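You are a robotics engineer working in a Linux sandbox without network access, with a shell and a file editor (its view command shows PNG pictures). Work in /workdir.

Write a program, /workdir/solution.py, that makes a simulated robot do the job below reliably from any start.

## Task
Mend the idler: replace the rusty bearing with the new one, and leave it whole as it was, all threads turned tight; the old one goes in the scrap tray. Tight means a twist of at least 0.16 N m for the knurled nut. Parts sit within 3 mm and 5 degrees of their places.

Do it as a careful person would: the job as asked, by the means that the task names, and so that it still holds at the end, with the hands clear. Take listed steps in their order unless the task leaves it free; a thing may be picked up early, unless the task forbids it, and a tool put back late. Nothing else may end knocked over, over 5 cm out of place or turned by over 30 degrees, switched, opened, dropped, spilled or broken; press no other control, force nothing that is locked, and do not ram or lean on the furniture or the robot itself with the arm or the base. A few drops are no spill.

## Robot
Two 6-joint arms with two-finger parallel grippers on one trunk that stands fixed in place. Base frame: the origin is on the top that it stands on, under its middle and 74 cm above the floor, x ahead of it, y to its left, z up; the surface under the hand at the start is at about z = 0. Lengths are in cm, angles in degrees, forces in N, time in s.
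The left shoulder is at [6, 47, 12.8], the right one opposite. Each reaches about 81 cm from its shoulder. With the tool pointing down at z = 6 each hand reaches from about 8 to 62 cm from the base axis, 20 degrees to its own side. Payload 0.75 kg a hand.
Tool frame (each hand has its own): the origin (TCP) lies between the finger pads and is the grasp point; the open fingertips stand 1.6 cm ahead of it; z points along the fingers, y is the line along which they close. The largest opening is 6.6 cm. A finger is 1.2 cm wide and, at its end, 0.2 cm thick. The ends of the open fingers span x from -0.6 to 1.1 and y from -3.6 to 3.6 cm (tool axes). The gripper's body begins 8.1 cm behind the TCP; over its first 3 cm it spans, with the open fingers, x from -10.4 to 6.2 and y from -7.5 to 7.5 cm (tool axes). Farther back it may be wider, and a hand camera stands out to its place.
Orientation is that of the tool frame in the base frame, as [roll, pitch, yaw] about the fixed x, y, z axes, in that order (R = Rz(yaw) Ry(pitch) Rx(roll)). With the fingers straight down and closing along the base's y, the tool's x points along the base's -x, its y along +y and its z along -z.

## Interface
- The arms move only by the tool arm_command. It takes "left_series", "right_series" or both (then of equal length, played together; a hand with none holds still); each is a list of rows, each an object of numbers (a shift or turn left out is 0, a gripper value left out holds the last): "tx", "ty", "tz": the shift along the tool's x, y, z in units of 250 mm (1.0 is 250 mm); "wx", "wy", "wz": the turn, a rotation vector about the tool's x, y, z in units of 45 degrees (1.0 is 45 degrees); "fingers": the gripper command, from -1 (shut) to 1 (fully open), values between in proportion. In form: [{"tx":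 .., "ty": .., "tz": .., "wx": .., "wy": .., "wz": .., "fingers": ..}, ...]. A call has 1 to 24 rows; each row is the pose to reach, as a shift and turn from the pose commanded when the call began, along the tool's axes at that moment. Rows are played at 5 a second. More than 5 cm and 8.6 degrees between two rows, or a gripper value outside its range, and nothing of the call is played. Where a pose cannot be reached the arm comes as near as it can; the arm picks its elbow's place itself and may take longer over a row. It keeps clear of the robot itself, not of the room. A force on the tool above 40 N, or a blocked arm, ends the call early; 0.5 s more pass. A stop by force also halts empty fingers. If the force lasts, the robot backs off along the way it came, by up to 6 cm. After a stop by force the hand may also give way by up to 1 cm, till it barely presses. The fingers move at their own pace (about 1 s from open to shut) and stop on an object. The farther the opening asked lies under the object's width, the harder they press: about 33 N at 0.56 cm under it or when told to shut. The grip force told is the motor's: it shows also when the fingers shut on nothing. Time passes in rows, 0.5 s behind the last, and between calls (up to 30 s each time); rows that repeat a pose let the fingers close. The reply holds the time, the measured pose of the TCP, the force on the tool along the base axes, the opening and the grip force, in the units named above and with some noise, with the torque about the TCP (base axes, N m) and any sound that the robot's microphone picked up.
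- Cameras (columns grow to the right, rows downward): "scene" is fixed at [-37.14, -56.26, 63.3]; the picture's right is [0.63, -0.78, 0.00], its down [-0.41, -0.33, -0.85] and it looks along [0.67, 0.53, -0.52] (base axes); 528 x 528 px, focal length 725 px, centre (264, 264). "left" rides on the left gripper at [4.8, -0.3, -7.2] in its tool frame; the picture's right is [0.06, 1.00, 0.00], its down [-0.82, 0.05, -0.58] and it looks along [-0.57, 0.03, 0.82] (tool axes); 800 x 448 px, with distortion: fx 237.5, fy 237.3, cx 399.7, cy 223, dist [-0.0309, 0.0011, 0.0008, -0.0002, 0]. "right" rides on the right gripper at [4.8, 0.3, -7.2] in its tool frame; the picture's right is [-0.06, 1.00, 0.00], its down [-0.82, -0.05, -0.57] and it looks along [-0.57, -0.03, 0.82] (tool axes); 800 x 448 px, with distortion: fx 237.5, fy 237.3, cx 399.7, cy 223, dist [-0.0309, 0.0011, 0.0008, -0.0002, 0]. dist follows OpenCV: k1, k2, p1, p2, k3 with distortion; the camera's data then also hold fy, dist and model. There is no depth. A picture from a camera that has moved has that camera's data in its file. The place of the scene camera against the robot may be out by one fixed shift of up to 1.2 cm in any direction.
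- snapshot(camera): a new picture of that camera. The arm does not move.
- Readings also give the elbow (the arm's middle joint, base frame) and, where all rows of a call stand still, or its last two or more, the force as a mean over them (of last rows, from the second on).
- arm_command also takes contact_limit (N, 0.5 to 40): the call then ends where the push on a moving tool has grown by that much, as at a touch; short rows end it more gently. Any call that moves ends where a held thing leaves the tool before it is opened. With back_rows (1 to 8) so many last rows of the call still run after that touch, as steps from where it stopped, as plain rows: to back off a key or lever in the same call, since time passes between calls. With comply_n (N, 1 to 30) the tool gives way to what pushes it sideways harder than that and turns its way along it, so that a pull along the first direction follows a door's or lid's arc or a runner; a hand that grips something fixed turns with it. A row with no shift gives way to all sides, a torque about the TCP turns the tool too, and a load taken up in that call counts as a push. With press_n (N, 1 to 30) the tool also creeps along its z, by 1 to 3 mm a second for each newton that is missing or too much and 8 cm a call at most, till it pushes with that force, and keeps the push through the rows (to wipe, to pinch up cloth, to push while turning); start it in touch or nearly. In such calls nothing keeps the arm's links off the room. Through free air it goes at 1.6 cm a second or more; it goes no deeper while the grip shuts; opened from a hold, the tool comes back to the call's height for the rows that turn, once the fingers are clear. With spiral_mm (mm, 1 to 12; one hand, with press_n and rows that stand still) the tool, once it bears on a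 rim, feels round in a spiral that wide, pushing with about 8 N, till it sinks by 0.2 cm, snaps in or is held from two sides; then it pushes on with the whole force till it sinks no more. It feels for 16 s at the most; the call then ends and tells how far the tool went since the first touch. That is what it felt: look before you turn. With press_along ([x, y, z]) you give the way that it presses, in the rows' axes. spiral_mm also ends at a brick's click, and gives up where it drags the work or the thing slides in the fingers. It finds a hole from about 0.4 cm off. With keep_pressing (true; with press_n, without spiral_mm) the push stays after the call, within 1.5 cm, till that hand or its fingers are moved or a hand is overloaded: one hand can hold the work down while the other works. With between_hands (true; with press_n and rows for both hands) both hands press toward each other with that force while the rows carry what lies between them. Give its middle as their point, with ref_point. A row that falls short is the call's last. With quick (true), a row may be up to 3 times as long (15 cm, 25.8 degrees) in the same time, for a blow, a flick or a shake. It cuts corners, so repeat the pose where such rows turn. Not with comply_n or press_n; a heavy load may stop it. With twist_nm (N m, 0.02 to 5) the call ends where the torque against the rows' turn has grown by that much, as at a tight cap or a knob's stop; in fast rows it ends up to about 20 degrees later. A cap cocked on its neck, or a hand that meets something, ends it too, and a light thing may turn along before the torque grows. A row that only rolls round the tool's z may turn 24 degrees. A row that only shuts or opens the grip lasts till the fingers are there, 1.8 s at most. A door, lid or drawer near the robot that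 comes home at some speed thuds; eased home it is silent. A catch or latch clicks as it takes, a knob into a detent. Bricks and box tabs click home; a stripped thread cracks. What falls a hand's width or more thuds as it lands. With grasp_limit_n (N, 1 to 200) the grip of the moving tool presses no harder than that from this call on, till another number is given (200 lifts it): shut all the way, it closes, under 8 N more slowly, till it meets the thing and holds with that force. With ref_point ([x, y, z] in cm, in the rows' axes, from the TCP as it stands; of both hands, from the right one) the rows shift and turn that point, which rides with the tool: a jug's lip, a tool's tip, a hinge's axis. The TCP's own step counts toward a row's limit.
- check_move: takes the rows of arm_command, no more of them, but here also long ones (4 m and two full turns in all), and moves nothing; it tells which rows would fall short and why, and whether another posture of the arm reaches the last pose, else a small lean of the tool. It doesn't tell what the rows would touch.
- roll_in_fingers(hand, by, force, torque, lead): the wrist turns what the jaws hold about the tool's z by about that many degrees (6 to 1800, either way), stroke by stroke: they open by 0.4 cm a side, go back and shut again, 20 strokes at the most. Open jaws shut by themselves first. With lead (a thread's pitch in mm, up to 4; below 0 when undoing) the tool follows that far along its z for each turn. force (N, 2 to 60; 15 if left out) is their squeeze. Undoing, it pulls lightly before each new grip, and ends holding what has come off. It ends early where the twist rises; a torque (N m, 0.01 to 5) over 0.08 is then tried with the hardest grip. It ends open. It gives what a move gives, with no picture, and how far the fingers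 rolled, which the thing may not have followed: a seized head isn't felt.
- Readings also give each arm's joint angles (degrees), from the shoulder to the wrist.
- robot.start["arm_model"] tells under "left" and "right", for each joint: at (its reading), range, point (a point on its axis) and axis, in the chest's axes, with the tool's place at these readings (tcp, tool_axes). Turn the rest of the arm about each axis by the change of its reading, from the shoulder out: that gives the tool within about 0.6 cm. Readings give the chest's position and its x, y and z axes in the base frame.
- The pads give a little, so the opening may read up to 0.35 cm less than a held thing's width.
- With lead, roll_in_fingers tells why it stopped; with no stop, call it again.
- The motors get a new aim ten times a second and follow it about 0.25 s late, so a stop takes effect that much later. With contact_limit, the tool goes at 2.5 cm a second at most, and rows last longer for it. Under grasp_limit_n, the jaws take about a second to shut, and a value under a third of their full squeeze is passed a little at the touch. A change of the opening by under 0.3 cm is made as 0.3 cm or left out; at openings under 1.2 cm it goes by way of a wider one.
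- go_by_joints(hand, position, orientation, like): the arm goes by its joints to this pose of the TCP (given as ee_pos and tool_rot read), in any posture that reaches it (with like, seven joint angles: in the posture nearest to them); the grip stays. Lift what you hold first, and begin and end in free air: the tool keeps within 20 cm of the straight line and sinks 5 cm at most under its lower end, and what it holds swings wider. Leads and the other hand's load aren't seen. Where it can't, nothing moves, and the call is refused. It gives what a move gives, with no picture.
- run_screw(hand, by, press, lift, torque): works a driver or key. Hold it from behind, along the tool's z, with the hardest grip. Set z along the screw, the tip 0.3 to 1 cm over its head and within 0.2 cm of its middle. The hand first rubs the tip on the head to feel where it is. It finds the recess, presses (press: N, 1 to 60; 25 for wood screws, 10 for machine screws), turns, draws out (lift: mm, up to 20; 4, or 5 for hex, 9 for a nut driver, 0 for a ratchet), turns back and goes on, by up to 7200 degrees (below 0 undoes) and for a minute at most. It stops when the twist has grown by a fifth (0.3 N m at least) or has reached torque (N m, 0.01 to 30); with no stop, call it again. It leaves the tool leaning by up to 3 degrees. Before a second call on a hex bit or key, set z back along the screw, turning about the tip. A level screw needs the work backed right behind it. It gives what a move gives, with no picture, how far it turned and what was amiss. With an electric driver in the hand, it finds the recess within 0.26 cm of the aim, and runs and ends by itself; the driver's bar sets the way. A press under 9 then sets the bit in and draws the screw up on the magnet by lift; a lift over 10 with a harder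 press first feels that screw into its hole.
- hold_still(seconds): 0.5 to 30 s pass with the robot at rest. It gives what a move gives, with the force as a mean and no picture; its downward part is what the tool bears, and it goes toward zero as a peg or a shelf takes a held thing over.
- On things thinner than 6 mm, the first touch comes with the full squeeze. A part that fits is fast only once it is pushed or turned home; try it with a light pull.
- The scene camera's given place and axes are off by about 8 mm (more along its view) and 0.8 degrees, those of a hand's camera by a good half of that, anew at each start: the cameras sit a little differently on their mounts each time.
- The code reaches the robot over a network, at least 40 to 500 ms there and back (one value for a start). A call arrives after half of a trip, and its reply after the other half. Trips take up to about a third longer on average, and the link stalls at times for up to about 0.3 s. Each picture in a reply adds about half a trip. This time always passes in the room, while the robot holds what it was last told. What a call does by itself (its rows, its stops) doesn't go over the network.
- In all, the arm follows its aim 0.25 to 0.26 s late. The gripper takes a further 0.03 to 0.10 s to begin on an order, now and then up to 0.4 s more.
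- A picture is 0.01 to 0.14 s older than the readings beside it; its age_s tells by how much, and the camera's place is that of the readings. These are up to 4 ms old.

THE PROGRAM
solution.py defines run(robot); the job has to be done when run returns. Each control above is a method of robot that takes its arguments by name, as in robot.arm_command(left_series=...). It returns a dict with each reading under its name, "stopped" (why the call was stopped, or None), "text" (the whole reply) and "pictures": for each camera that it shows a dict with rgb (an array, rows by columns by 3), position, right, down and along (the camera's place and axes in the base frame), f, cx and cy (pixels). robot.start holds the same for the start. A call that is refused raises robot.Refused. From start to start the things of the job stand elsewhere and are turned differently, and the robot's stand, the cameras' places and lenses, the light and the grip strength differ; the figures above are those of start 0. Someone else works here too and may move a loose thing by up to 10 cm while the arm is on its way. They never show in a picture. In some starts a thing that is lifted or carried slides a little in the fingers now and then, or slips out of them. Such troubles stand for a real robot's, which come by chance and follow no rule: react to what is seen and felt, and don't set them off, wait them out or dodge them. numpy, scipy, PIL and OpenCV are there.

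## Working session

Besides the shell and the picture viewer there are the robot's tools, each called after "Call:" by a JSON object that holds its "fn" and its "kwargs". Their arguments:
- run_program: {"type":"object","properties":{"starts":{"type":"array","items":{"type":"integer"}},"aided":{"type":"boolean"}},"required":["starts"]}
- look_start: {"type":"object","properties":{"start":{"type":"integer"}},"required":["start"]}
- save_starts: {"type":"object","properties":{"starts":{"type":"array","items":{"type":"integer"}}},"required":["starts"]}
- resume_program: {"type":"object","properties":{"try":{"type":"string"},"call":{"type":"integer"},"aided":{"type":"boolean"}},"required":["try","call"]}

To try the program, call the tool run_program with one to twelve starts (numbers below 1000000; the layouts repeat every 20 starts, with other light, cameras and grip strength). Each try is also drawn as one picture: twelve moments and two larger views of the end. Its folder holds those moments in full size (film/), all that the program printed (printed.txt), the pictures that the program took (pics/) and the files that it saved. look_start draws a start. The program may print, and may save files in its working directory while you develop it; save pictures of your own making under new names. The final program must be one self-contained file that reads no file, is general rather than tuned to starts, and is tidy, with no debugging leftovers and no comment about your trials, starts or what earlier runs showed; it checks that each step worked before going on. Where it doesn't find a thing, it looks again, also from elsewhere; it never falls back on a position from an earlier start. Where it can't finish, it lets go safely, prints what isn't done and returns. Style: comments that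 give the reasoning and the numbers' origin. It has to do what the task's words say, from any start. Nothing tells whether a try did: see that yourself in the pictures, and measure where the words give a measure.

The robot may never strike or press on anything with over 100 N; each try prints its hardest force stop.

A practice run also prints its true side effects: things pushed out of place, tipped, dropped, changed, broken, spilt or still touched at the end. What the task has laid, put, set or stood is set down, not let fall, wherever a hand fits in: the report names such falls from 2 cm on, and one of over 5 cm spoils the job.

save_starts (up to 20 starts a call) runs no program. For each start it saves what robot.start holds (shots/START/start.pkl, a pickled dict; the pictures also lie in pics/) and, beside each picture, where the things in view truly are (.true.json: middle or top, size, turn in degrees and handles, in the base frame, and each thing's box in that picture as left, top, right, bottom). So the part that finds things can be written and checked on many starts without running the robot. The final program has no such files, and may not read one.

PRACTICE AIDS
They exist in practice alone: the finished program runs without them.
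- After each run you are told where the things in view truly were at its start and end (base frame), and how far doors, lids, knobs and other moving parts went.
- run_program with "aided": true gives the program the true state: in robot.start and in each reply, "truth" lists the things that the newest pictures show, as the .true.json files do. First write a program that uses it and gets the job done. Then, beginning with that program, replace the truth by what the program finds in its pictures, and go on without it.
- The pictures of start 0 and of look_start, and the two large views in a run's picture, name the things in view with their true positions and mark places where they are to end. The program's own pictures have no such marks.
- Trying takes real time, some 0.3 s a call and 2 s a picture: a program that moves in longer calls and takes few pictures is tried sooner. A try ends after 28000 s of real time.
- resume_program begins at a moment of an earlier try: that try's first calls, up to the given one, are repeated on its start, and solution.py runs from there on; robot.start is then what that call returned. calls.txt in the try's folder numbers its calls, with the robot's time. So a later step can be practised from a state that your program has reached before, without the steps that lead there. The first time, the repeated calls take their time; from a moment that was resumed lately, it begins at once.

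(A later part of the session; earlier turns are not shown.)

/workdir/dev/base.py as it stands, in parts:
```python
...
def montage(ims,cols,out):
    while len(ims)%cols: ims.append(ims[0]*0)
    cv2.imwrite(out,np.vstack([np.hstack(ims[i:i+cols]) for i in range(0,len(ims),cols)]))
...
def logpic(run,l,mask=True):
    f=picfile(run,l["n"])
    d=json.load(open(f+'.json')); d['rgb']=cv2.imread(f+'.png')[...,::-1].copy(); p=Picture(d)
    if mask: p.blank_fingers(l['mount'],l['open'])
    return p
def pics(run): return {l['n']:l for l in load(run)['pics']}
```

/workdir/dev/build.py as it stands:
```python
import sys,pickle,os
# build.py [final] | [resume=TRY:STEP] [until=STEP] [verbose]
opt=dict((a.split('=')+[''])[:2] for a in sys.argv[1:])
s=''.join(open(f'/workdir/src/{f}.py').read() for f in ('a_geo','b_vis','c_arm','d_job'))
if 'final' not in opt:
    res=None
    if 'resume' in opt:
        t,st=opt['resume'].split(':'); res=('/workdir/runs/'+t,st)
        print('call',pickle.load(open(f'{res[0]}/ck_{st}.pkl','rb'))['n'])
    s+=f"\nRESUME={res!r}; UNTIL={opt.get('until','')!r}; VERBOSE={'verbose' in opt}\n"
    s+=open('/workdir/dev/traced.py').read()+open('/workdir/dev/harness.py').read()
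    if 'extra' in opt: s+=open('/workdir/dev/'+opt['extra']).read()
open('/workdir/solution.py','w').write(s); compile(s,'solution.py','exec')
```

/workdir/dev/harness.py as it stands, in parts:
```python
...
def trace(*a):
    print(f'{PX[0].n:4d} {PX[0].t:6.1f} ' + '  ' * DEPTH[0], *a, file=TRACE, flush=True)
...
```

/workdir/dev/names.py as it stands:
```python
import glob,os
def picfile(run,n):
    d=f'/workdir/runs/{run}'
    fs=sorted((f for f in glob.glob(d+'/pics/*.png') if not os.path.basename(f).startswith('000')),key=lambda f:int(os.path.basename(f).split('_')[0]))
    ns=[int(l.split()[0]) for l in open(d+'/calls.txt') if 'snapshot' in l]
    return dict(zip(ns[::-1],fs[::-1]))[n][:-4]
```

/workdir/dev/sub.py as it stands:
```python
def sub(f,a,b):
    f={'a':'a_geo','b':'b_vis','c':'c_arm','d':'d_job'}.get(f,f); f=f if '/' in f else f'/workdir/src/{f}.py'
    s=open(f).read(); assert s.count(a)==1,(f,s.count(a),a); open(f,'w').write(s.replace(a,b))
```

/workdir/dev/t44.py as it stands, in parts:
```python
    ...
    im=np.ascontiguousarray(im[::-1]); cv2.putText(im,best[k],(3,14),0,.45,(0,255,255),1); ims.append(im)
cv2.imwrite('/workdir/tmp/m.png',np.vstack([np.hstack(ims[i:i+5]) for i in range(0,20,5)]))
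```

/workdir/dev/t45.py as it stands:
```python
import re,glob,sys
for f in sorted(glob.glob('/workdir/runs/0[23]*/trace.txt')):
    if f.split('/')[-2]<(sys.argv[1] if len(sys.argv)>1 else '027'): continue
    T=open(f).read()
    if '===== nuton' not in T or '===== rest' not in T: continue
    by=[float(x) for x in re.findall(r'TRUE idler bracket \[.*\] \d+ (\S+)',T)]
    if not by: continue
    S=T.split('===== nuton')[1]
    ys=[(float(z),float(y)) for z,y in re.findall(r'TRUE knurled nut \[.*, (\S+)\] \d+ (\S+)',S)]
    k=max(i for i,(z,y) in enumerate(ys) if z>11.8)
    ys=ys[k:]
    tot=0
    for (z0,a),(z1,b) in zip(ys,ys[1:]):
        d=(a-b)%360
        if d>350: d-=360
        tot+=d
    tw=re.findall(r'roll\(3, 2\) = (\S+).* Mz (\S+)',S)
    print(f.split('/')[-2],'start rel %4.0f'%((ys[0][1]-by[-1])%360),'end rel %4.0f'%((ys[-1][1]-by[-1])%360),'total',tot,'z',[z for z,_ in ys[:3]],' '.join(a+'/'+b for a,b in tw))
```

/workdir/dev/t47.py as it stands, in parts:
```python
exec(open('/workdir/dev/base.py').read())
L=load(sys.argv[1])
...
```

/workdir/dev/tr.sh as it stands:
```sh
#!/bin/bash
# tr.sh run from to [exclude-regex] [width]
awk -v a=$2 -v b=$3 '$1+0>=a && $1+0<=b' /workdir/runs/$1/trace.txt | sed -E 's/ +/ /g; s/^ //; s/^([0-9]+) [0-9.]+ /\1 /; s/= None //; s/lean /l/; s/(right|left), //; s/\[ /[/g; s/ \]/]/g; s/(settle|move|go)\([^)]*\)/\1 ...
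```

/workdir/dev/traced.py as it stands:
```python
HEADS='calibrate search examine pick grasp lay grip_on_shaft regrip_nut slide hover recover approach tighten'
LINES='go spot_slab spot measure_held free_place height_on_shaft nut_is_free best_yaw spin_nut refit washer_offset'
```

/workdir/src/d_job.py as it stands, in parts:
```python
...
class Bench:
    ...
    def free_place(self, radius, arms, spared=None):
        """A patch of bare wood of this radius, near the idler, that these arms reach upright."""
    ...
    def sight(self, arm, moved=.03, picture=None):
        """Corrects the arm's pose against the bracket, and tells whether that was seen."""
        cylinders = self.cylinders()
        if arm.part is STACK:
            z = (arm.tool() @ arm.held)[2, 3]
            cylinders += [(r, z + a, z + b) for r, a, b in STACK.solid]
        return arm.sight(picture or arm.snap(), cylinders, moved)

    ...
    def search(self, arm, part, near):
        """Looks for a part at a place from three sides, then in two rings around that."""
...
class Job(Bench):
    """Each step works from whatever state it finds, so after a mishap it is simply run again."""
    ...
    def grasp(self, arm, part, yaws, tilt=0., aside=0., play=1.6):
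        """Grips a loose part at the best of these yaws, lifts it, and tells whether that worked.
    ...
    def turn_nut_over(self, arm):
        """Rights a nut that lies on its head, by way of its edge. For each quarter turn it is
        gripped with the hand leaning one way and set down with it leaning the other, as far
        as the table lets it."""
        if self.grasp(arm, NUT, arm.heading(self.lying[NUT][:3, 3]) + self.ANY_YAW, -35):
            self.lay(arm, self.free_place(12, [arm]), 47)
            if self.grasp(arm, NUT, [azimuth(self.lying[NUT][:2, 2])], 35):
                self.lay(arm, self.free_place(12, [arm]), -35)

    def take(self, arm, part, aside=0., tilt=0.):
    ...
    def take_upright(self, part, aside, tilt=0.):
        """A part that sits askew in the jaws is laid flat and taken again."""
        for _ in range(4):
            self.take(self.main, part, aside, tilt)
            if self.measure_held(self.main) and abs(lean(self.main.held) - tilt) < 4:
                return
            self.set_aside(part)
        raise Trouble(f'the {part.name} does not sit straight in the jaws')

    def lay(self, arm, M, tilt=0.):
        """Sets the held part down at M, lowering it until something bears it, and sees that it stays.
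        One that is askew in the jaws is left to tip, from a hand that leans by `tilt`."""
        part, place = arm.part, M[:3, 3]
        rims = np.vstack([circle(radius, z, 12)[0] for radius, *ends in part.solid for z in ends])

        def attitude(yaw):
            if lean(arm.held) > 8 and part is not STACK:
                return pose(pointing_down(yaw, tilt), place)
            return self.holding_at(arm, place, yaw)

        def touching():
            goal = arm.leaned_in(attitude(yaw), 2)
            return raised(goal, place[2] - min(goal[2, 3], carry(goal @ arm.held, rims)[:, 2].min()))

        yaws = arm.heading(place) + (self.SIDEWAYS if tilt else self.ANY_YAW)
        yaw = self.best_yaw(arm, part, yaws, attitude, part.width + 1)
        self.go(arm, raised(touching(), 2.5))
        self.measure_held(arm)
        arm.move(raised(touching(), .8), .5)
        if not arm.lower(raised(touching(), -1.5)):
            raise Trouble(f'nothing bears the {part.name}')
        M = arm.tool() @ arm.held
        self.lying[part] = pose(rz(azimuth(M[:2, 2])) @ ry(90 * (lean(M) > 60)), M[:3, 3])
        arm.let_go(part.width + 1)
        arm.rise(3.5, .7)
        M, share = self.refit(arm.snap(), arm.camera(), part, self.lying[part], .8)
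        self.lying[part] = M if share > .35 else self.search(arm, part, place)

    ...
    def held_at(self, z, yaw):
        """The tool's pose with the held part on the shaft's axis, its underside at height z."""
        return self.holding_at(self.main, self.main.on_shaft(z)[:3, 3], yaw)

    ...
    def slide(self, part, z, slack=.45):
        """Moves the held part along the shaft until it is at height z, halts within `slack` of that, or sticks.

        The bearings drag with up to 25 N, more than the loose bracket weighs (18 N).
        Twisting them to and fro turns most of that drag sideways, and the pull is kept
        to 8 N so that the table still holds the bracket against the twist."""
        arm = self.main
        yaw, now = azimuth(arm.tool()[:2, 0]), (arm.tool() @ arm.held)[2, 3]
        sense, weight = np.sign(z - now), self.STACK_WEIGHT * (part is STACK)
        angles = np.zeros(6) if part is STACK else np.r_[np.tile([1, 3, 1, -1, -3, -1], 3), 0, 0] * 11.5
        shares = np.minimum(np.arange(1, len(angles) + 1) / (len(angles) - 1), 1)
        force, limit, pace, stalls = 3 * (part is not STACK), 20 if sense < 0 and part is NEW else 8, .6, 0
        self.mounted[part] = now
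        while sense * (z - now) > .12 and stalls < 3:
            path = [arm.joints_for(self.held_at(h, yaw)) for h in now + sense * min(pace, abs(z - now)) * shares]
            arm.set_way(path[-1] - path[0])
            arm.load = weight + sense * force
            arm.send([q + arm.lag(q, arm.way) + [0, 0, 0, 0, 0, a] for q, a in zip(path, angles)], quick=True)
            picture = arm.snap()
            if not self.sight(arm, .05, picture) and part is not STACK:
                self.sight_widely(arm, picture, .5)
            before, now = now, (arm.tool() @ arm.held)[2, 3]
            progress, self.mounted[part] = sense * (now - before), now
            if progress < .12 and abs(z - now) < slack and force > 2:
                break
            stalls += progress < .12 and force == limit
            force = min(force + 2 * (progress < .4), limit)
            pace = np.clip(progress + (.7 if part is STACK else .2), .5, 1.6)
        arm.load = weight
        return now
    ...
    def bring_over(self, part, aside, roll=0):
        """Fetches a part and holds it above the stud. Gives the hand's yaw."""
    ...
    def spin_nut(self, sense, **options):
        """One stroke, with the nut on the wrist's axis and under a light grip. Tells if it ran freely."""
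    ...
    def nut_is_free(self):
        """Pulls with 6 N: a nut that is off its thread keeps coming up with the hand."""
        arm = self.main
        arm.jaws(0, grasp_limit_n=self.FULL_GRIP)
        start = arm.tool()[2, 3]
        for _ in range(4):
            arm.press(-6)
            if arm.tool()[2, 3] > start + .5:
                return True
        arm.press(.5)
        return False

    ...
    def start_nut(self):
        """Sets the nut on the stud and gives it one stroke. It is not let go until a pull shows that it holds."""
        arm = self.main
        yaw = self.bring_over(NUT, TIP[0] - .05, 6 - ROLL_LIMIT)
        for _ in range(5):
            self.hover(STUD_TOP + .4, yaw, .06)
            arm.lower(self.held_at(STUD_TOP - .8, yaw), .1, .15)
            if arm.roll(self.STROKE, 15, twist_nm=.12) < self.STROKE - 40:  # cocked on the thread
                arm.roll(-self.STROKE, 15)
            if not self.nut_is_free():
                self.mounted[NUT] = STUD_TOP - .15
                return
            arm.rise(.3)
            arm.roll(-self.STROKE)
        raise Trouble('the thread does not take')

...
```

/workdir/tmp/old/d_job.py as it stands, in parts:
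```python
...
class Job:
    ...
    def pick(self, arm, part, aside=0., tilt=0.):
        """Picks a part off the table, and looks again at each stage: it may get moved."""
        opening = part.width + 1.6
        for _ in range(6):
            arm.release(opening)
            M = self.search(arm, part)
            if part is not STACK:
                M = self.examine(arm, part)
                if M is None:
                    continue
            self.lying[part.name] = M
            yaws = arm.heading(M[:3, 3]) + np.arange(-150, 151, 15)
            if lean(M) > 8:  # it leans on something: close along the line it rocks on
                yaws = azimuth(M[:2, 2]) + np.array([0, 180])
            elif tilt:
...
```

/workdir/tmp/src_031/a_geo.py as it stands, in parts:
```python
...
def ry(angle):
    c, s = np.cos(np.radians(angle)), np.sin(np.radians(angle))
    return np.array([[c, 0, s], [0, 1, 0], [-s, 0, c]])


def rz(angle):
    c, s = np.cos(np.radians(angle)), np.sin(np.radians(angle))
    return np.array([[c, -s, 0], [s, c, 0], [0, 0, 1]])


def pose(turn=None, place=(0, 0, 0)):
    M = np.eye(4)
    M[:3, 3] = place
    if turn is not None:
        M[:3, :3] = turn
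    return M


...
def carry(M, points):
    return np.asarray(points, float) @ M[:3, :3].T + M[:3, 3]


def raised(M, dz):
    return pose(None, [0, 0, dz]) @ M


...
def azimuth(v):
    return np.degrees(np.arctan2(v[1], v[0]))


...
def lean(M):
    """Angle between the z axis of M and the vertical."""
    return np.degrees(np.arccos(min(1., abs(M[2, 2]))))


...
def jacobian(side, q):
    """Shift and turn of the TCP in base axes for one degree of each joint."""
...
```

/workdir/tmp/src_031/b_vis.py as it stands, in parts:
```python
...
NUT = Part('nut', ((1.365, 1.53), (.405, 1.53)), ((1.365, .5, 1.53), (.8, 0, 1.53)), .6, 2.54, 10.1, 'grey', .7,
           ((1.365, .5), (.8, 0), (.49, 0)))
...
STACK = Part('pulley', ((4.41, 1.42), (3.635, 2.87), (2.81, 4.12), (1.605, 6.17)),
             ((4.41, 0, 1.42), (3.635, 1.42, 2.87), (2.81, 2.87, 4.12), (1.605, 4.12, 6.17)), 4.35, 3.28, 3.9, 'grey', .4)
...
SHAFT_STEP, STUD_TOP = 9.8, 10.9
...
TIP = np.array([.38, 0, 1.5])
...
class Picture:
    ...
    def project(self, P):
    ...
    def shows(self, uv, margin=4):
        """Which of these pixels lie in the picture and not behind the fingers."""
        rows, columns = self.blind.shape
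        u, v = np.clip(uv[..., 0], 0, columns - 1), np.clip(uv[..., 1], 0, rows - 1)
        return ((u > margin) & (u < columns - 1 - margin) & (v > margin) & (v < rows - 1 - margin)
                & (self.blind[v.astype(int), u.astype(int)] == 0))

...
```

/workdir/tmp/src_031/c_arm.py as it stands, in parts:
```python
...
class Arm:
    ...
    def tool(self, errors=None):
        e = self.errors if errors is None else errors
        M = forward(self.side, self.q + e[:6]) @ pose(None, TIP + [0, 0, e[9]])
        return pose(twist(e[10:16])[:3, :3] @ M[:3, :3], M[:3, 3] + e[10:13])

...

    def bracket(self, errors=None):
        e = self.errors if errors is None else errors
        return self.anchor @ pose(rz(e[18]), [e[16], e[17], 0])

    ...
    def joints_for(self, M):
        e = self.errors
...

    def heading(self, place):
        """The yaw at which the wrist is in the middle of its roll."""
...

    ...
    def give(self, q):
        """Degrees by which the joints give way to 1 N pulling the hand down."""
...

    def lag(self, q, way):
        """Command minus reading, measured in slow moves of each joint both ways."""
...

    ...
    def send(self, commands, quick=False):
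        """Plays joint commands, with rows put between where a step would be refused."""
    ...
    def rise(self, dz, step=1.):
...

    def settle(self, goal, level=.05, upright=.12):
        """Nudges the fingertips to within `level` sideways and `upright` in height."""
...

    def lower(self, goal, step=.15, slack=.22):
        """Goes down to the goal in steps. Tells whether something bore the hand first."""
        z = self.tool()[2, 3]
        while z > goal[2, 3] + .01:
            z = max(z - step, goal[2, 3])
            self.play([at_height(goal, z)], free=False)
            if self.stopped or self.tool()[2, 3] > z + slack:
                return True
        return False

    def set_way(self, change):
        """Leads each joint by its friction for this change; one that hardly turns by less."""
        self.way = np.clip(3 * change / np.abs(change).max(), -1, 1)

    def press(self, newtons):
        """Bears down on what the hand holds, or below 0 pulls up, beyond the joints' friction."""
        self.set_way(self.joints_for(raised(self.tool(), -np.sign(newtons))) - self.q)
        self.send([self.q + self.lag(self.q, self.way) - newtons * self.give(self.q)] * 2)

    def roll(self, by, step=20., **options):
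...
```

```bash
cd /workdir && cat runs/033_start5/exp.txt | sed -E 's/ +/ /g'
```

```text
arrive q [ 39.49 33.24 107.57] qc-q [ 0.23 0.51 -0.24 0.21 -0.57]
still q [ 39.49 33.24 107.57] qc-q [ 0.23 0.51 -0.24 0.21 -0.57]
still q [ 39.49 33.24 107.57] qc-q [ 0.23 0.51 -0.24 0.21 -0.57]
still q [ 39.49 33.24 107.57] qc-q [ 0.23 0.51 -0.24 0.21 -0.57]
still q [ 39.49 33.24 107.57] qc-q [ 0.23 0.51 -0.24 0.21 -0.57]
still q [ 39.49 33.24 107.57] qc-q [ 0.23 0.51 -0.24 0.21 -0.57]
still q [ 39.49 33.24 107.57] qc-q [ 0.23 0.51 -0.24 0.21 -0.57]
still q [ 39.49 33.24 107.57] qc-q [ 0.23 0.51 -0.24 0.21 -0.57]
still q [ 39.49 33.24 107.57] qc-q [ 0.23 0.51 -0.24 0.21 -0.57]
still q [ 39.49 33.24 107.57] qc-q [ 0.23 0.51 -0.24 0.21 -0.57]
still q [ 39.49 33.24 107.57] qc-q [ 0.23 0.51 -0.24 0.21 -0.57]
still q [ 39.49 33.24 107.57] qc-q [ 0.23 0.51 -0.24 0.21 -0.57]
still q [ 39.49 33.24 107.57] qc-q [ 0.23 0.51 -0.24 0.21 -0.57]
still q [ 39.49 33.24 107.57] qc-q [ 0.23 0.51 -0.24 0.21 -0.57]
still q [ 39.49 33.24 107.57] qc-q [ 0.23 0.51 -0.24 0.21 -0.57]
still q [ 39.51 33.19 107.6 ] qc-q [ 0.23 0.49 -0.19 0.21 -0.6 ]
still q [ 39.55 33.12 107.63] qc-q [ 0.22 0.45 -0.12 0.21 -0.63]
still q [ 39.55 33.12 107.63] qc-q [ 0.22 0.45 -0.12 0.21 -0.63]
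still q [ 39.55 33.12 107.63] qc-q [ 0.22 0.45 -0.12 0.21 -0.63]
still q [ 39.55 33.12 107.63] qc-q [ 0.22 0.45 -0.12 0.21 -0.63]
still q [ 39.55 33.12 107.63] qc-q [ 0.22 0.45 -0.12 0.21 -0.63]
still q [ 39.55 33.12 107.63] qc-q [ 0.22 0.45 -0.12 0.21 -0.63]
still q [ 39.55 33.12 107.63] qc-q [ 0.22 0.45 -0.12 0.21 -0.63]
still q [ 39.55 33.12 107.63] qc-q [ 0.22 0.45 -0.12 0.21 -0.63]
still q [ 39.55 33.12 107.63] qc-q [ 0.22 0.45 -0.12 0.21 -0.63]
still q [ 39.55 33.12 107.63] qc-q [ 0.22 0.45 -0.12 0.21 -0.63]
roll q [ 40.32 32.5 107.36] qc-q [-0.03 -0.32 0.5 0.4 -0.36]
roll q [ 40.48 32.54 107.39] qc-q [-0.03 -0.48 0.46 0.31 -0.39]
roll q [ 40.57 33.17 106.76] qc-q [-0.06 -0.57 -0.17 0.41 0.24]
roll q [ 40.47 33.32 106.71] qc-q [-0.06 -0.47 -0.32 0.31 0.29]
roll q [ 40.65 32.63 107.4 ] qc-q [-0.11 -0.65 0.37 0.48 -0.4 ]
roll q [ 40.37 31.87 107.76] qc-q [-0.09 -0.37 1.13 0.32 -0.76]
roll q [ 40.55 32.08 107.49] qc-q [-0.1 -0.55 0.92 0.27 -0.49]
roll q [ 40.58 31.69 107.73] qc-q [-0.06 -0.58 1.31 0.42 -0.73]
roll q [ 40.46 32.5 107.44] qc-q [-0.09 -0.46 0.5 0.38 -0.44]
roll q [ 40.66 31.6 107.84] qc-q [-0.09 -0.66 1.4 0.31 -0.84]
roll q [ 40.61 32.93 107.08] qc-q [-0.09 -0.61 0.07 0.35 -0.08]
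roll q [ 40.5 31.93 107.77] qc-q [-0.08 -0.5 1.07 0.42 -0.77]
bob q [ 40.98 30.87 108.26] qc-q [-0.08 -0.98 2.13 0.42 -1.26]
bob q [ 40.93 32.15 107.53] qc-q [-0.1 -0.93 0.85 0.42 -0.53]
bob q [ 40.78 34.03 106.49] qc-q [-0.14 -0.78 -1.03 0.41 0.51]
bob q [ 40.93 32.53 107.34] qc-q [-0.12 -0.93 0.47 0.41 -0.34]
bob q [ 40.83 33.21 106.96] qc-q [-0.09 -0.83 -0.21 0.41 0.04]
bob q [ 40.83 34.15 106.72] qc-q [-0.12 -0.83 -1.15 0.41 0.28]
bob q [ 40.77 33.96 106.77] qc-q [-0.13 -0.77 -0.96 0.41 0.23]
bob q [ 40.84 31.9 107.65] qc-q [-0.08 -0.84 1.1 0.42 -0.65]
bob q [ 40.98 32.26 107.57] qc-q [-0.09 -0.98 0.74 0.42 -0.57]
bob q [ 41. 32.61 107.6 ] qc-q [-0.09 -1. 0.39 0.41 -0.6 ]
bob q [ 40.93 31.19 108.09] qc-q [-0.05 -0.93 1.81 0.42 -1.09]
bob q [ 40.94 31.76 107.9 ] qc-q [-0.07 -0.94 1.24 0.42 -0.9 ]
bob q [ 40.93 32.21 107.77] qc-q [-0.08 -0.93 0.79 0.42 -0.77]
bob q [ 40.8 33.24 107.06] qc-q [-0.1 -0.8 -0.24 0.41 -0.06]
bob q [ 40.82 32.5 107.38] qc-q [-0.06 -0.82 0.5 0.42 -0.38]
bob q [ 40.95 32.07 107.58] qc-q [-0.07 -0.95 0.93 0.42 -0.58]
bob q [ 40.84 32.97 107.09] qc-q [-0.07 -0.84 0.03 0.41 -0.09]
bob q [ 40.9 33.73 106.78] qc-q [-0.1 -0.9 -0.73 0.41 0.22]
bob q [ 40.73 32.55 107.42] qc-q [-0.06 -0.73 0.45 0.42 -0.42]
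bob q [ 40.94 31.18 108.08] qc-q [-0.13 -0.94 1.82 0.42 -1.08]
two q [ 41.19 31.26 108.05] qc-q [-0.14 -1.19 1.74 0.42 -1.05]
two q [ 41.03 32.12 107.75] qc-q [-0.16 -1.03 0.88 0.41 -0.75]
two q [ 41.14 31.16 108.1 ] qc-q [-0.05 -1.14 1.84 0.42 -1.1 ]
two q [ 41.09 30.98 108.33] qc-q [-0.05 -1.09 2.02 0.42 -1.33]
two q [ 41.08 32.11 107.71] qc-q [-0.09 -1.08 0.89 0.42 -0.71]
two q [ 41.17 30.54 108.39] qc-q [-0.11 -1.17 2.46 0.42 -1.39]
two q [ 41.39 32.49 107.63] qc-q [-0.16 -1.39 0.51 0.41 -0.63]
two q [ 41.23 33.04 107.34] qc-q [-0.15 -1.23 -0.04 0.41 -0.34]
two q [ 41.29 32.46 107.45] qc-q [-0.14 -1.29 0.54 0.41 -0.45]
two q [ 41.4 31.98 107.72] qc-q [-0.16 -1.4 1.02 0.41 -0.72]
two q [ 41.18 31.96 107.66] qc-q [-0.13 -1.18 1.04 0.41 -0.66]
two q [ 41.25 31.55 107.9 ] qc-q [-0.12 -1.25 1.45 0.42 -0.9 ]
two q [ 41.24 32.06 107.7 ] qc-q [-0.13 -1.24 0.94 0.41 -0.7 ]
two q [ 41.29 32.08 107.63] qc-q [-0.14 -1.29 0.92 0.41 -0.63]
two q [ 41.35 32.35 107.6 ] qc-q [-0.14 -1.35 0.65 0.41 -0.6 ]
two q [ 41.28 31.85 107.78] qc-q [-0.13 -1.28 1.15 0.41 -0.78]
two q [ 41.19 30.87 108.15] qc-q [-0.11 -1.19 2.13 0.42 -1.15]
two q [ 41.33 30.83 108.25] qc-q [-0.1 -1.33 2.17 0.42 -1.25]
two q [ 41.14 32.9 107.26] qc-q [-0.15 -1.14 0.1 0.41 -0.26]
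two q [ 41.21 32.64 107.36] qc-q [-0.14 -1.21 0.36 0.41 -0.36]
jaws q [ 41.18 32.98 106.94] qc-q [-0.17 -1.18 0.02 0.41 0.06]
jaws q [ 41.32 31.56 108.02] qc-q [-0.13 -1.32 1.44 0.42 -1.02]
jaws q [ 41.38 31.79 107.73] qc-q [-0.13 -1.38 1.21 0.41 -0.73]
jaws q [ 41.35 31.86 107.7 ] qc-q [-0.12 -1.35 1.14 0.41 -0.7 ]
jaws q [ 41.35 31.86 107.7 ] qc-q [-0.12 -1.35 1.14 0.41 -0.7 ]
jaws q [ 41.35 31.86 107.7 ] qc-q [-0.12 -1.35 1.14 0.41 -0.7 ]
jaws q [ 41.35 31.86 107.7 ] qc-q [-0.12 -1.35 1.14 0.41 -0.7 ]
jaws q [ 41.35 31.86 107.7 ] qc-q [-0.12 -1.35 1.14 0.41 -0.7 ]
jaws q [ 41.35 31.86 107.7 ] qc-q [-0.12 -1.35 1.14 0.41 -0.7 ]
jaws q [ 41.35 31.86 107.7 ] qc-q [-0.12 -1.35 1.14 0.41 -0.7 ]
```

```bash
cd /workdir && python3 - <<'E'
exec(open('/workdir/dev/sub.py').read())
sub('c','''    def set_way(self, change):
        """Leads each joint by its friction for this change; one that hardly turns by less."""
        self.way = np.clip(3 * change / np.abs(change).max(), -1, 1)

    def press(self, newtons):
        """Bears down on what the hand holds, or below 0 pulls up, beyond the joints' friction."""
        self.set_way(self.joints_for(raised(self.tool(), -np.sign(newtons))) - self.q)
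        self.send([self.q + self.lag(self.q, self.way) - newtons * self.give(self.q)] * 2)
''','''    def press(self, newtons, drop=0.):
        """Goes down by `drop` and bears on what is there, or below 0 pulls up. The elbow does it, as
        the forearm is about level at the nut. The shoulder is left to its friction, so it can't creep."""
        q = self.q.copy()
        q[[2, 4]] += np.linalg.pinv(jacobian(self.side, q)[:3, [2, 4]]) @ [0, 0, -drop]
        self.way[:5] = 0, 0, np.sign(newtons), 0, -np.sign(drop)
        self.send([q + self.lag(q, self.way) - newtons * self.give(q)] * 2)
''')
sub('d','''            arm.set_way(path[-1] - path[0])
''','''            change = path[-1] - path[0]
            arm.way = np.clip(3 * change / np.abs(change).max(), -1, 1)  # a joint that hardly turns is led by less
''')
sub('d','''        for _ in range(4):
            arm.press(-6)
            if arm.tool()[2, 3] > start + .5:
                return True''','''        for _ in range(6):
            arm.press(-6)
            if arm.held_height() > start + .5:
                return True''')
sub('d','''        start = arm.tool()[2, 3]
        for _ in range(6)''','''        start = min(arm.held_height(), STUD_TOP)
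        for _ in range(6)''')
sub('d','''            arm.lower(self.held_at(STUD_TOP - .8, yaw), .1, .15)
''','''            arm.press(4, arm.held_height() - STUD_TOP + .1)
''')
sub('c','''    def lower(self, goal, step=.15, slack=.22):''','''    def lower(self, goal):''')
sub('c','''            z = max(z - step, goal[2, 3])''','''            z = max(z - .15, goal[2, 3])''')
sub('c','''> z + slack:''','''> z + .22:''')
sub('c','''    def bracket(self, errors=None):''','''    def held_height(self):
        return (self.tool() @ self.held)[2, 3]

    def bracket(self, errors=None):''')
sub('d','''            z = (arm.tool() @ arm.held)[2, 3]
            cylinders''','''            z = arm.held_height()
            cylinders''')
sub('d','''azimuth(arm.tool()[:2, 0]), (arm.tool() @ arm.held)[2, 3]''','''azimuth(arm.tool()[:2, 0]), arm.held_height()''')
sub('d','''now, (arm.tool() @ arm.held)[2, 3]''','''now, arm.held_height()''')
sub('d','''        """Rights a nut that lies on its head, by way of its edge. For each quarter turn it is
        gripped with the hand leaning one way and set down with it leaning the other, as far
        as the table lets it."""
        if self.grasp(arm, NUT, arm.heading(self.lying[NUT][:3, 3]) + self.ANY_YAW, -35):
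            self.lay(arm, self.free_place(12, [arm]), 47)
            if self.grasp(arm, NUT, [azimuth(self.lying[NUT][:2, 2])], 35):
                self.lay(arm, self.free_place(12, [arm]), -35)
''','''        """Carries a nut that lies on its head into the open, and rights it by way of its edge.
        For each quarter turn it is gripped with the hand leaning one way and set down with it
        leaning the other, as far as the table lets it."""
        for taking, leaving in (0, 0), (-35, 47), (35, -35):
            M = self.lying[NUT]
            yaws = [azimuth(M[:2, 2])] if lean(M) > 60 else arm.heading(M[:3, 3]) + self.ANY_YAW
            if not self.grasp(arm, NUT, yaws, taking):
                return
            self.lay(arm, self.free_place(12, [arm]), leaving)
''')
sub('d','''            if lean(arm.held) > 8 and part is not STACK:''','''            if arm.held[2, 2] > -.99 and part is not STACK:''')
sub('d','''        self.lying[part] = pose(rz(azimuth(M[:2, 2])) @ ry(90 * (lean(M) > 60)), M[:3, 3])''','''        self.lying[part] = pose(rz(azimuth(M[:2, 2])) @ ry(90 - 90 * round(M[2, 2])), M[:3, 3])  # on a face or its edge''')
E
cat > dev/exp15.py <<'E'

# drop the nut beside the stud once, upside-down landing likely
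_sn = Job.start_nut; ONCE = [1]
def sn(self):
    if ONCE:
        ONCE.pop(); arm = self.main
        yaw = self.bring_over(NUT, TIP[0] - .05)
        arm.settle(pose(None, [.35, -.2, 0]) @ self.held_at(STUD_TOP + .8, yaw), .1, .2)
        self.mounted[NUT] = STUD_TOP - .15
        return
    return _sn(self)
Job.start_nut = sn
E
python3 dev/build.py resume=031_start105:nuton verbose
```

```text
call 411
```

Call:
{"fn": "resume_program", "kwargs": {"try": "031_start105", "call": 411, "aided": true}}

```text
start 105: the program ran to its end; ended at 985 s after 113 calls; force stops 0; side effects: none; picture: runs/034_start105/film.png
truly, at the start (base frame, cm): idler bracket middle [41.0, 4.7, 5.5], turned -57.0 degrees; new bearing middle [38.3, 35.3, 1.5], turned -165.0 degrees; step pulley middle [41.0, 4.7, 6.4], turned -57.0 degrees; flanged bush middle [41.0, 4.7, 8.4], turned -57.0 degrees; end washer middle [41.0, 4.7, 9.9], turned -57.0 degrees; knurled nut middle [41.0, 4.7, 10.9], turned -57.0 degrees; scrap top [42.2, -27.1, 0.4], turned -122.0 degrees; scrap tray middle [42.2, -27.1, 1.3], turned -122.0 degrees; spares board middle [38.6, 37.6, 0.8], turned -123.0 degrees; pulley leaflet middle [62.3, 1.2, 13.3], turned -87.0 degrees
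truly, at the end (base frame, cm): idler bracket middle [40.8, 4.9, 5.5], turned -57.0 degrees; step pulley middle [40.8, 4.9, 6.4], turned -55.0 degrees; flanged bush middle [40.8, 4.9, 8.4], turned -55.0 degrees; end washer middle [40.7, 4.9, 9.9], turned -55.0 degrees; knurled nut middle [40.8, 4.9, 10.9], turned 109.0 degrees; rusty bearing middle [42.2, -27.2, 1.0], turned -174.0 degrees; scrap top [42.2, -27.1, 0.4], turned -122.0 degrees; spares board middle [38.6, 37.6, 0.8], turned -123.0 degrees; scrap tray middle [42.2, -27.1, 1.3], turned -122.0 degrees
nuton@411 rest@522 DONE 524 985.1 left wall 481 cpu 2
```

```bash
cd /workdir && dev/tr.sh 034_start105 432 470 | grep -vE "sighted True|refit|^[0-9]+ (move|go)" | cut -c1-150 | head -70; python3 dev/t45.py 034
```

```text
432 TRUE knurled nut [40.6, 4.8, 12.5] 3 111.0
432 < approach = pic tip [-0.09 -0.46 12.4] l0.4 q5 -163 open 2.46 Mz -0.03 part [-0.25 -0.07 11.81]/0.5 
432 measure_held(pic) = True tip [-0.09 -0.46 12.4] l0.4 q5 -163 open 2.46 Mz -0.03 part [-0.25 -0.05 11.58]/1.5 held [-0.45 0.01 0.81]/1.5
433 . tip [0.16 -0.38 11.97] l0.8 q5 -163 open 2.46 Mz -0.08 part [-0. 0.05 11.16]/0.8 F [-16. 18.9 -6.6]
434 TRUE knurled nut [40.8, 4.9, 12.0] 2 111.0
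434 measure_held(pic) = True tip [0.13 -0.36 11.96] l0.8 q5 -163 open 2.46 Mz -0.08 part [-0.03 0.07 11.15]/0.8 held [-0.45 0. 0.82]/1.5
435 . tip [0.11 -0.39 12.05] l0.8 q5 -163 open 2.46 Mz 0.00 part [-0.05 0.04 11.24]/0.9 F [-15.4 19.1 -5.9]
436 . tip [0.11 -0.44 12.08] l0.8 q5 -163 open 2.46 Mz -0.01 part [-0.05 -0. 11.26]/1.0 F [-16.3 19.3 -6.9]
436 settle tip [0.11 -0.44 12.08] l0.8 q5 -163 open 2.46 Mz -0.01 part [-0.05 -0. 11.26]/1.0 
437 TRUE knurled nut [40.8, 4.8, 12.2] 2 111.0
437 measure_held(pic) = True tip [0.13 -0.43 12.08] l0.8 q5 -163 open 2.46 Mz -0.01 part [-0.03 -0.01 11.28]/1.2 held [-0.44 0. 0.8]/1.7
437 < hover tip [0.13 -0.43 12.08] l0.8 q5 -163 open 2.46 Mz -0.01 part [-0.03 -0.01 11.28]/1.2 
438 . tip [0.04 -0.39 11.47] l0.8 q5 -163 open 2.46 Mz 0.06 part [-0.11 0.03 10.67]/1.0 F [13.7 -16.1 12.1]
439 . tip [0.24 -0.24 11.41] l1.0 q5 166 open 2.46 Mz 0.11 part [-0.11 0.04 10.61]/1.3 F [10.1 -12.6 10.]
439 roll(332, 15, twist_nm=0.12) = 328.62 tip [0.24 -0.24 11.41] l1.0 q5 166 open 2.46 Mz 0.11 part [-0.11 0.04 10.61]/1.3 
440 . tip [0.24 -0.24 11.41] l1.0 q5 166 open 2.46 Mz 0.08 part [-0.11 0.04 10.61]/1.3 F [10.58 -12.56 10.15]
441 . tip [0.25 -0.29 11.4] l1.0 q5 166 open 2.46 Mz -0.05 part [-0.1 -0.01 10.6]/1.3 F [-3.9 4.3 -7.7]
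442 . tip [0.26 -0.31 11.43] l1.2 q5 166 open 2.46 Mz -0.01 part [-0.09 -0.02 10.63]/1.3 F [-20.1 24.7 -22.8]
443 . tip [0.26 -0.31 11.43] l1.2 q5 166 open 2.46 Mz -0.01 part [-0.09 -0.02 10.63]/1.3 F [-20.3 24.1 -22.]
444 . tip [0.26 -0.31 11.43] l1.2 q5 166 open 2.46 Mz -0.01 part [-0.09 -0.02 10.63]/1.3 F [-20.24 24.06 -22.58]
445 . tip [0.26 -0.31 11.43] l1.2 q5 166 open 2.46 Mz 0.01 part [-0.09 -0.02 10.63]/1.3 F [-20.03 24.24 -22.48]
446 . tip [0.26 -0.31 11.43] l1.2 q5 166 open 2.46 Mz 0.00 part [-0.09 -0.02 10.63]/1.3 F [-19.95 24.06 -22.48]
447 . tip [0.26 -0.26 11.44] l1.2 q5 166 open 2.46 Mz 0.03 part [-0.09 0.03 10.64]/1.3 F [9.3 -10.3 3.9]
447 nut_is_free() = False tip [0.26 -0.26 11.44] l1.2 q5 166 open 2.46 Mz 0.03 part [-0.09 0.03 10.64]/1.3 
448 settle tip [0.16 -0.24 11.28] l1.4 q5 166 open 3.96 Mz 0.00 
449 roll(-332.12) = -331.92 tip [-0.03 -0.34 11.1] l1.4 q5 -166 open 3.96 Mz -0.02 
450 TRUE knurled nut [40.8, 4.9, 11.5] 0 142.0
450 height_on_shaft(nut, 0.05) = 10.73 tip [-0.01 -0.34 11.14] l1.4 q5 -166 open 3.96 Mz -0.02 
451 settle tip [0.15 -0.34 11.42] l1.0 q5 -165 open 3.96 Mz -0.01 
452 grip(nut, [41.86 4.57 10.73]/0.0, 18) = True tip [0.12 -0.44 11.51] l1.0 q5 -165 open 2.53 Mz 0.04 part [-0.04 -0.02 10.73]/0.9 
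452 < regrip_nut tip [0.12 -0.44 11.51] l1.0 q5 -165 open 2.53 Mz 0.04 part [-0.04 -0.02 10.73]/0.9 
453 . tip [0.11 -0.4 11.51] l1.0 q5 -165 open 2.53 Mz 0.01 part [-0.05 0.02 10.73]/0.9 F [15.6 -18.8 11.2]
454 . tip [0.28 -0.28 11.39] l0.9 q5 166 open 2.51 Mz 0.07 part [-0.06 0.01 10.61]/1.0 F [14.9 -16.9 10.9]
454 roll(332, 20, twist_nm=0.10) = 331.05 tip [0.28 -0.28 11.39] l0.9 q5 166 open 2.51 Mz 0.07 part [-0.06 0.01 10.61]/1.0 
454 spin_nut(1, twist_nm=0.10) = True tip [0.28 -0.28 11.39] l0.9 q5 166 open 2.51 Mz 0.07 part [-0.06 0.01 10.61]/1.0 
457 settle tip [0.26 -0.32 11.09] l1.0 q5 166 open 4.00 Mz 0.08 
458 roll(-332.38) = -331.85 tip [0.07 -0.38 11.28] l0.9 q5 -165 open 4.00 Mz -0.02 
459 TRUE knurled nut [40.8, 4.9, 11.4] 0 175.0
459 height_on_shaft(nut, 0.05) = 10.62 tip [0.1 -0.39 11.29] l0.9 q5 -165 open 4.00 Mz -0.02 
459 settle tip [0.1 -0.39 11.29] l0.9 q5 -165 open 4.00 Mz -0.02 
460 grip(nut, [41.83 4.57 10.62]/0.0, 18) = True tip [0.06 -0.26 11.27] l1.0 q5 -165 open 2.57 Mz 0.02 part [-0.03 -0.01 10.62]/0.7 
460 < regrip_nut tip [0.06 -0.26 11.27] l1.0 q5 -165 open 2.57 Mz 0.02 part [-0.03 -0.01 10.62]/0.7 
461 . tip [0.05 -0.24 11.29] l1.0 q5 -165 open 2.57 Mz 0.00 part [-0.04 0.01 10.64]/0.8 F [17.1 -18. 11.5]
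462 . tip [0.12 -0.13 11.14] l0.9 q5 165 open 2.53 Mz 0.05 part [-0.08 0.04 10.49]/0.9 F [4.5 -5.8 1.4]
462 roll(332, 20, twist_nm=0.10) = 330.71 tip [0.12 -0.13 11.14] l0.9 q5 165 open 2.53 Mz 0.05 part [-0.08 0.04 10.49]/0.9 
462 spin_nut(1, twist_nm=0.10) = True tip [0.12 -0.13 11.14] l0.9 q5 165 open 2.53 Mz 0.05 part [-0.08 0.04 10.49]/0.9 
464 settle tip [0.22 -0.24 11.1] l0.8 q5 166 open 4.03 Mz 0.03 
465 roll(-332.15) = -331.93 tip [0.16 -0.31 10.99] l1.1 q5 -166 open 4.03 Mz -0.01 
466 TRUE end washer [40.7, 4.9, 9.9] 0 0
466 TRUE knurled nut [40.8, 4.9, 11.3] 0 -146.0
466 height_on_shaft(nut, 0.05) = 10.52 tip [0.17 -0.31 10.98] l1.1 q5 -166 open 4.03 Mz -0.01 
466 settle tip [0.17 -0.31 10.98] l1.1 q5 -166 open 4.03 Mz -0.01 
467 grip(nut, [41.83 4.57 10.52]/0.0, 18) = True tip [0.15 -0.37 10.86] l1.0 q5 -166 open 2.55 Mz -0.05 part [-0. -0. 10.52]/0.9 
467 < regrip_nut tip [0.15 -0.37 10.86] l1.0 q5 -166 open 2.55 Mz -0.05 part [-0. -0. 10.52]/0.9 
468 . tip [0.14 -0.35 10.86] l1.0 q5 -166 open 2.55 Mz 0.01 part [-0.01 0.02 10.52]/0.9 F [9.3 -10.5 5.1]
469 . tip [0.27 -0.23 10.68] l1.0 q5 165 open 2.51 Mz 0.11 part [-0.04 0.02 10.33]/1.1 F [6.1 -7.1 0.8]
469 roll(332, 20, twist_nm=0.10) = 331.20 tip [0.27 -0.23 10.68] l1.0 q5 165 open 2.51 Mz 0.11 part [-0.04 0.02 10.33]/1.1 
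469 spin_nut(1, twist_nm=0.10) = True tip [0.27 -0.23 10.68] l1.0 q5 165 open 2.51 Mz 0.11 part [-0.04 0.02 10.33]/1.1 
034_start105 start rel  168 end rel  166 total 2162.0 z [12.2, 11.5, 11.4] 2.21/0.30 2.89/0.29 2.67/0.31 2.92/0.37 3.18/0.34 2.69/0.37
```

```bash
cd /workdir && cat > dev/exp15.py <<'E'

_sn = Job.start_nut; ONCE = [1]
def sn(self):
    arm = self.main
    if ONCE:
        ONCE.pop()
        yaw = self.bring_over(NUT, TIP[0] - .05)
        arm.settle(pose(None, [.5, -.1, 0]) @ self.held_at(STUD_TOP + .8, yaw), .1, .2)
        self.mounted[NUT] = STUD_TOP - .15
        return
    for k in range(8):
        n = PX[0].n; _sn(self); print('start', PX[0].n - n, end=' ')
        for j in range(4):
            self.spin_nut(-1)
            if self.nut_is_free(): break
        print('off', j + 1, end='; ')
        del self.mounted[NUT]; arm.rise(.8, .4)
    _sn(self)
Job.start_nut = sn
E
python3 dev/build.py resume=031_start105:nuton verbose extra=exp15.py
```

```text
call 411
```

Call:
{"fn": "resume_program", "kwargs": {"try": "031_start105", "call": 411, "aided": true}}

```text
start 105: the program ran to its end; ended at 1056 s after 164 calls; force stops 0; side effects: none; picture: runs/035_start105/film.png
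truly, at the start (base frame, cm): idler bracket middle [41.0, 4.7, 5.5], turned -57.0 degrees; new bearing middle [38.3, 35.3, 1.5], turned -165.0 degrees; step pulley middle [41.0, 4.7, 6.4], turned -57.0 degrees; flanged bush middle [41.0, 4.7, 8.4], turned -57.0 degrees; end washer middle [41.0, 4.7, 9.9], turned -57.0 degrees; knurled nut middle [41.0, 4.7, 10.9], turned -57.0 degrees; scrap top [42.2, -27.1, 0.4], turned -122.0 degrees; scrap tray middle [42.2, -27.1, 1.3], turned -122.0 degrees; spares board middle [38.6, 37.6, 0.8], turned -123.0 degrees; pulley leaflet middle [62.3, 1.2, 13.3], turned -87.0 degrees
truly, at the end (base frame, cm): idler bracket middle [40.8, 4.9, 5.5], turned -57.0 degrees; step pulley middle [40.8, 4.9, 6.4], turned -55.0 degrees; flanged bush middle [40.8, 4.9, 8.4], turned -55.0 degrees; end washer middle [40.8, 4.9, 9.9], turned -55.0 degrees; knurled nut middle [51.5, 3.2, 1.3], turned -107.0 degrees; rusty bearing middle [42.2, -27.2, 1.0], turned -174.0 degrees; scrap top [42.2, -27.1, 0.4], turned -122.0 degrees; scrap tray middle [42.2, -27.1, 1.3], turned -122.0 degrees; pulley leaflet middle [62.3, 1.2, 13.3], turned -87.0 degrees
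nuton@411 [446: the jaws missed the nut] [479: the nut was not found] [511: the nut was not found] [543: the nut was not found] [575: the nut was not found] FAILED 575 Trouble('the nut was not found')
```

```bash
cd /workdir && grep -E "TRUE (idler|knurl|end)|=====|STOPPED|TROUBLE|SOUND|nut_is_free" runs/035_start105/trace.txt | sed -E 's/ +/ /g; s/tip.*part/part/; s/TRUE knurled//' | cut -c1-100 | head -150
```

```text
 411 768.8 ===== nuton
 414 773.5 TRUE idler bracket [40.8, 4.9, 5.5] 0 -57.0
 414 773.5 TRUE end washer [40.8, 4.9, 9.9] 0 0
 414 773.5  nut [36.8, 21.3, 0.8] 0 -37.0
 428 801.5  nut [36.8, 21.2, 2.9] 1 -37.0
 432 809.1  nut [40.6, 4.9, 12.6] 1 -47.0
 439 819.4  nut [51.5, 3.2, 1.3] 90 -107.0
 446 830.2 TROUBLE the jaws missed the nut
 479 889.4 TROUBLE the nut was not found
 511 944.4 TROUBLE the nut was not found
 543 999.7 TROUBLE the nut was not found
 575 1055.0 TROUBLE the nut was not found
```

```bash
cd /workdir && cat > dev/t48.py <<'E'
exec(open('/workdir/dev/base.py').read())
run='035_start105'; ims=[]
for n,l in pics(run).items():
    if not 450<n<480: continue
    p=logpic(run,l); c=p.project(carry(inv(l['cam']),[[52.4,2.8,1.3]]))[0]
    if not p.shows(c[None])[0]: continue
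    sc,half=4,36
    A=np.array([[sc,0,sc*(half-c[0])],[0,sc,sc*(half-c[1])]],float)
    im=cv2.warpAffine(np.uint8(p.image[...,::-1]).copy(),A,(2*half*sc,)*2,flags=cv2.INTER_CUBIC)
    cv2.putText(im,f"{n} {np.round(l['cam'][:3,3]-[52.4,2.8,1.3])}",(3,14),0,.45,(0,255,255),1); ims.append(im)
montage(ims,5,'/workdir/tmp/m.png')
E
python3 dev/t48.py
```

```text
(no output)
```

View /workdir/tmp/m.png

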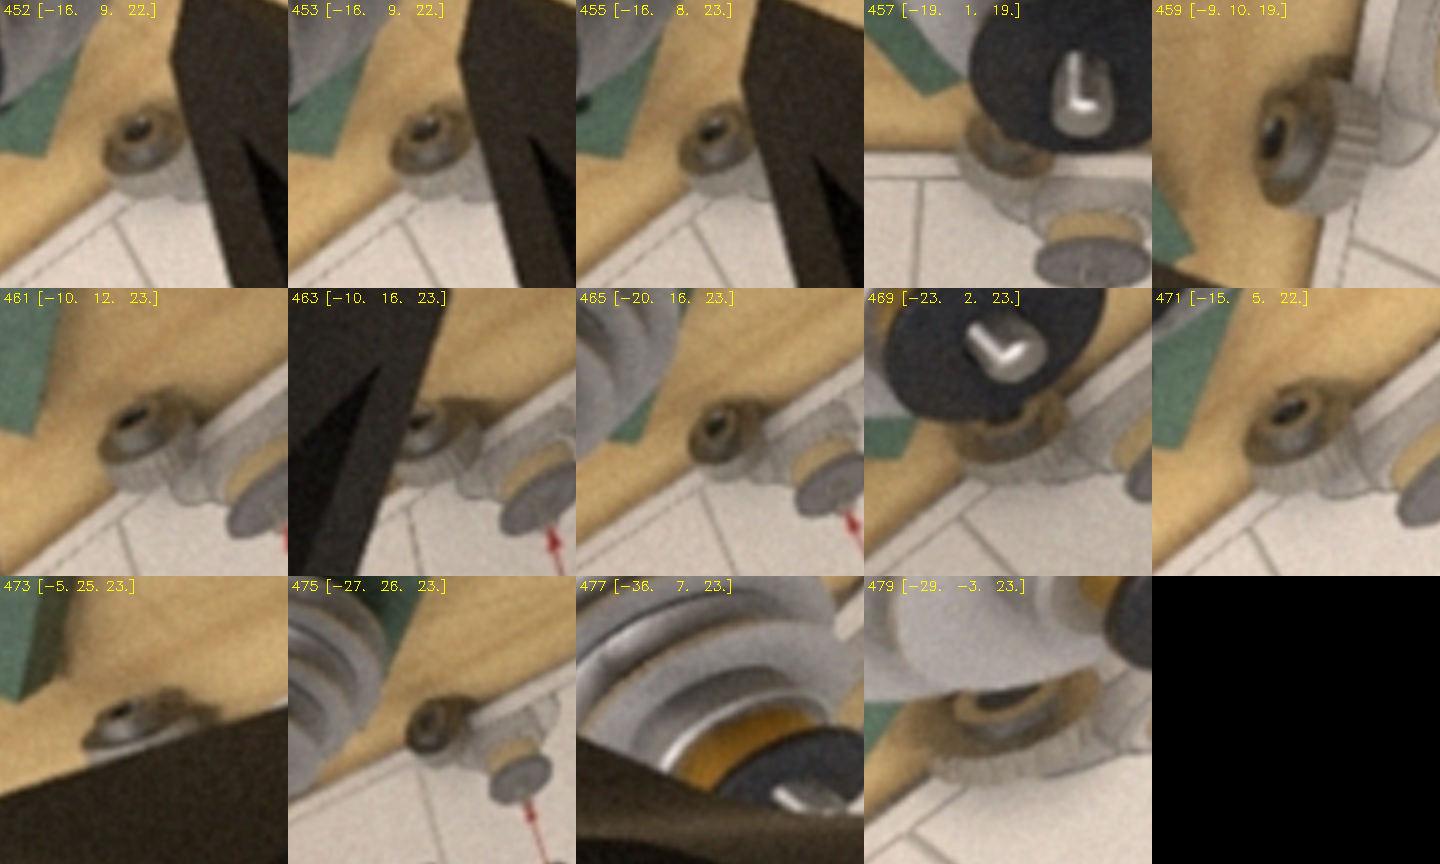

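```bash
cd /workdir && cat > dev/t49.py <<'E'
import re,glob
n=0
for f in sorted(glob.glob('/workdir/runs/0*/trace.txt')):
    T=open(f).read().split('\n'); n+= any('===== survey' in l for l in T) and any('===== nuton' in l for l in T)
    for i,l in enumerate(T):
        m=re.search(r'TROUBLE the (.*) slipped',l)
        if m:
            step=[x.split()[-1] for x in T[:i] if '=====' in x]
            nx=[re.sub(' +',' ',x.split('TRUE')[1]) for x in T[i:] if 'TRUE' in x and m[1] in x][:1]
            pv=[re.sub(' +',' ',x.split('TRUE')[1]) for x in T[:i] if 'TRUE' in x and m[1] in x][-1:]
            print(f.split('/')[-2],step[-1:],l.split()[0],pv,nx)
print(n)
E
python3 dev/t49.py
```

```text
019_start5 ['scrap'] 211 [' rusty bearing [38.5, 8.1, 6.5] 4 0'] [' rusty bearing [37.9, 8.3, 6.4] 2 0']
021_start11 ['nutoff'] 86 [' knurled nut [23.7, 5.9, 11.4] 0 173.0'] [' knurled nut [23.7, 5.9, 11.6] 0 135.0']
021_start11 ['nutoff'] 113 [' knurled nut [23.7, 5.9, 11.6] 0 -175.0'] [' knurled nut [36.2, 24.8, 2.6] 180 -9.0']
021_start11 ['nuton'] 454 [' knurled nut [23.7, 6.5, 11.5] 180 -135.0'] [' knurled nut [23.7, 6.5, 11.5] 180 96.0']
021_start4 ['scrap'] 232 [' rusty bearing [13.3, 9.6, 2.5] 0 0'] [' rusty bearing [13.3, 9.5, 0.6] 0 0']
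021_start6 ['nutoff'] 93 [' knurled nut [23.3, 1.7, 11.4] 0 60.0'] [' knurled nut [23.3, 1.8, 11.5] 0 23.0']
021_start7 ['nutoff'] 88 [' knurled nut [5.5, 20.3, 11.4] 0 -173.0'] [' knurled nut [5.4, 20.3, 11.6] 0 154.0']
025_start18 ['nutoff'] 95 [' knurled nut [24.7, -1.2, 11.4] 0 128.0'] [' knurled nut [24.7, -1.2, 11.6] 0 92.0']
025_start19 ['stackoff'] 149 [' step pulley [32.6, 11.2, 6.4] 0 0'] [' step pulley [32.6, 11.3, 6.4] 0 0']
027_start5 ['nutoff'] 127 [' knurled nut [41.0, 4.7, 11.6] 0 116.0'] [' knurled nut [41.0, 4.7, 11.6] 0 83.0']
028_start0 ['newon'] 277 [' new bearing [13.3, 1.3, 2.4] 0 0'] [' new bearing [12.8, 1.8, 0.6] 0 0']
028_start19 ['stackoff'] 136 [' step pulley [32.6, 11.2, 6.4] 0 0'] [' step pulley [32.6, 11.2, 6.9] 1 0']
028_start19 ['stackoff'] 203 [' step pulley [32.7, 10.9, 14.6] 0 0'] [' step pulley [4.0, 14.6, 2.5] 0 0']
028_start2 ['nutoff'] 84 [' knurled nut [19.1, -6.1, 11.4] 0 145.0'] [' knurled nut [19.1, -6.1, 11.6] 0 127.0']
029_start110 ['stackoff'] 158 [' step pulley [26.3, 3.0, 14.4] 1 0'] [' step pulley [30.5, 14.7, 3.3] 11 0']
030_start110 ['nutoff'] 96 [' knurled nut [26.4, 3.2, 11.6] 0 138.0'] [' knurled nut [20.2, 11.1, 2.9] 180 30.0']
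030_start110 ['stackoff'] 215 [' step pulley [26.4, 3.2, 6.9] 0 0'] [' step pulley [26.4, 3.2, 6.4] 0 0']
030_start110 ['scrap'] 339 [' rusty bearing [36.1, -24.2, 23.2] 0 0'] [' rusty bearing [43.4, -23.2, 1.0] 180 0']
030_start123 ['nutoff'] 111 [' knurled nut [22.4, 7.9, 11.5] 0 133.0'] [' knurled nut [25.5, 17.9, 0.8] 0 29.0']
031_start123 ['stackoff'] 145 [' step pulley [22.3, 7.6, 14.4] 1 0'] [' step pulley [33.7, 15.5, 2.5] 0 0']
58
```

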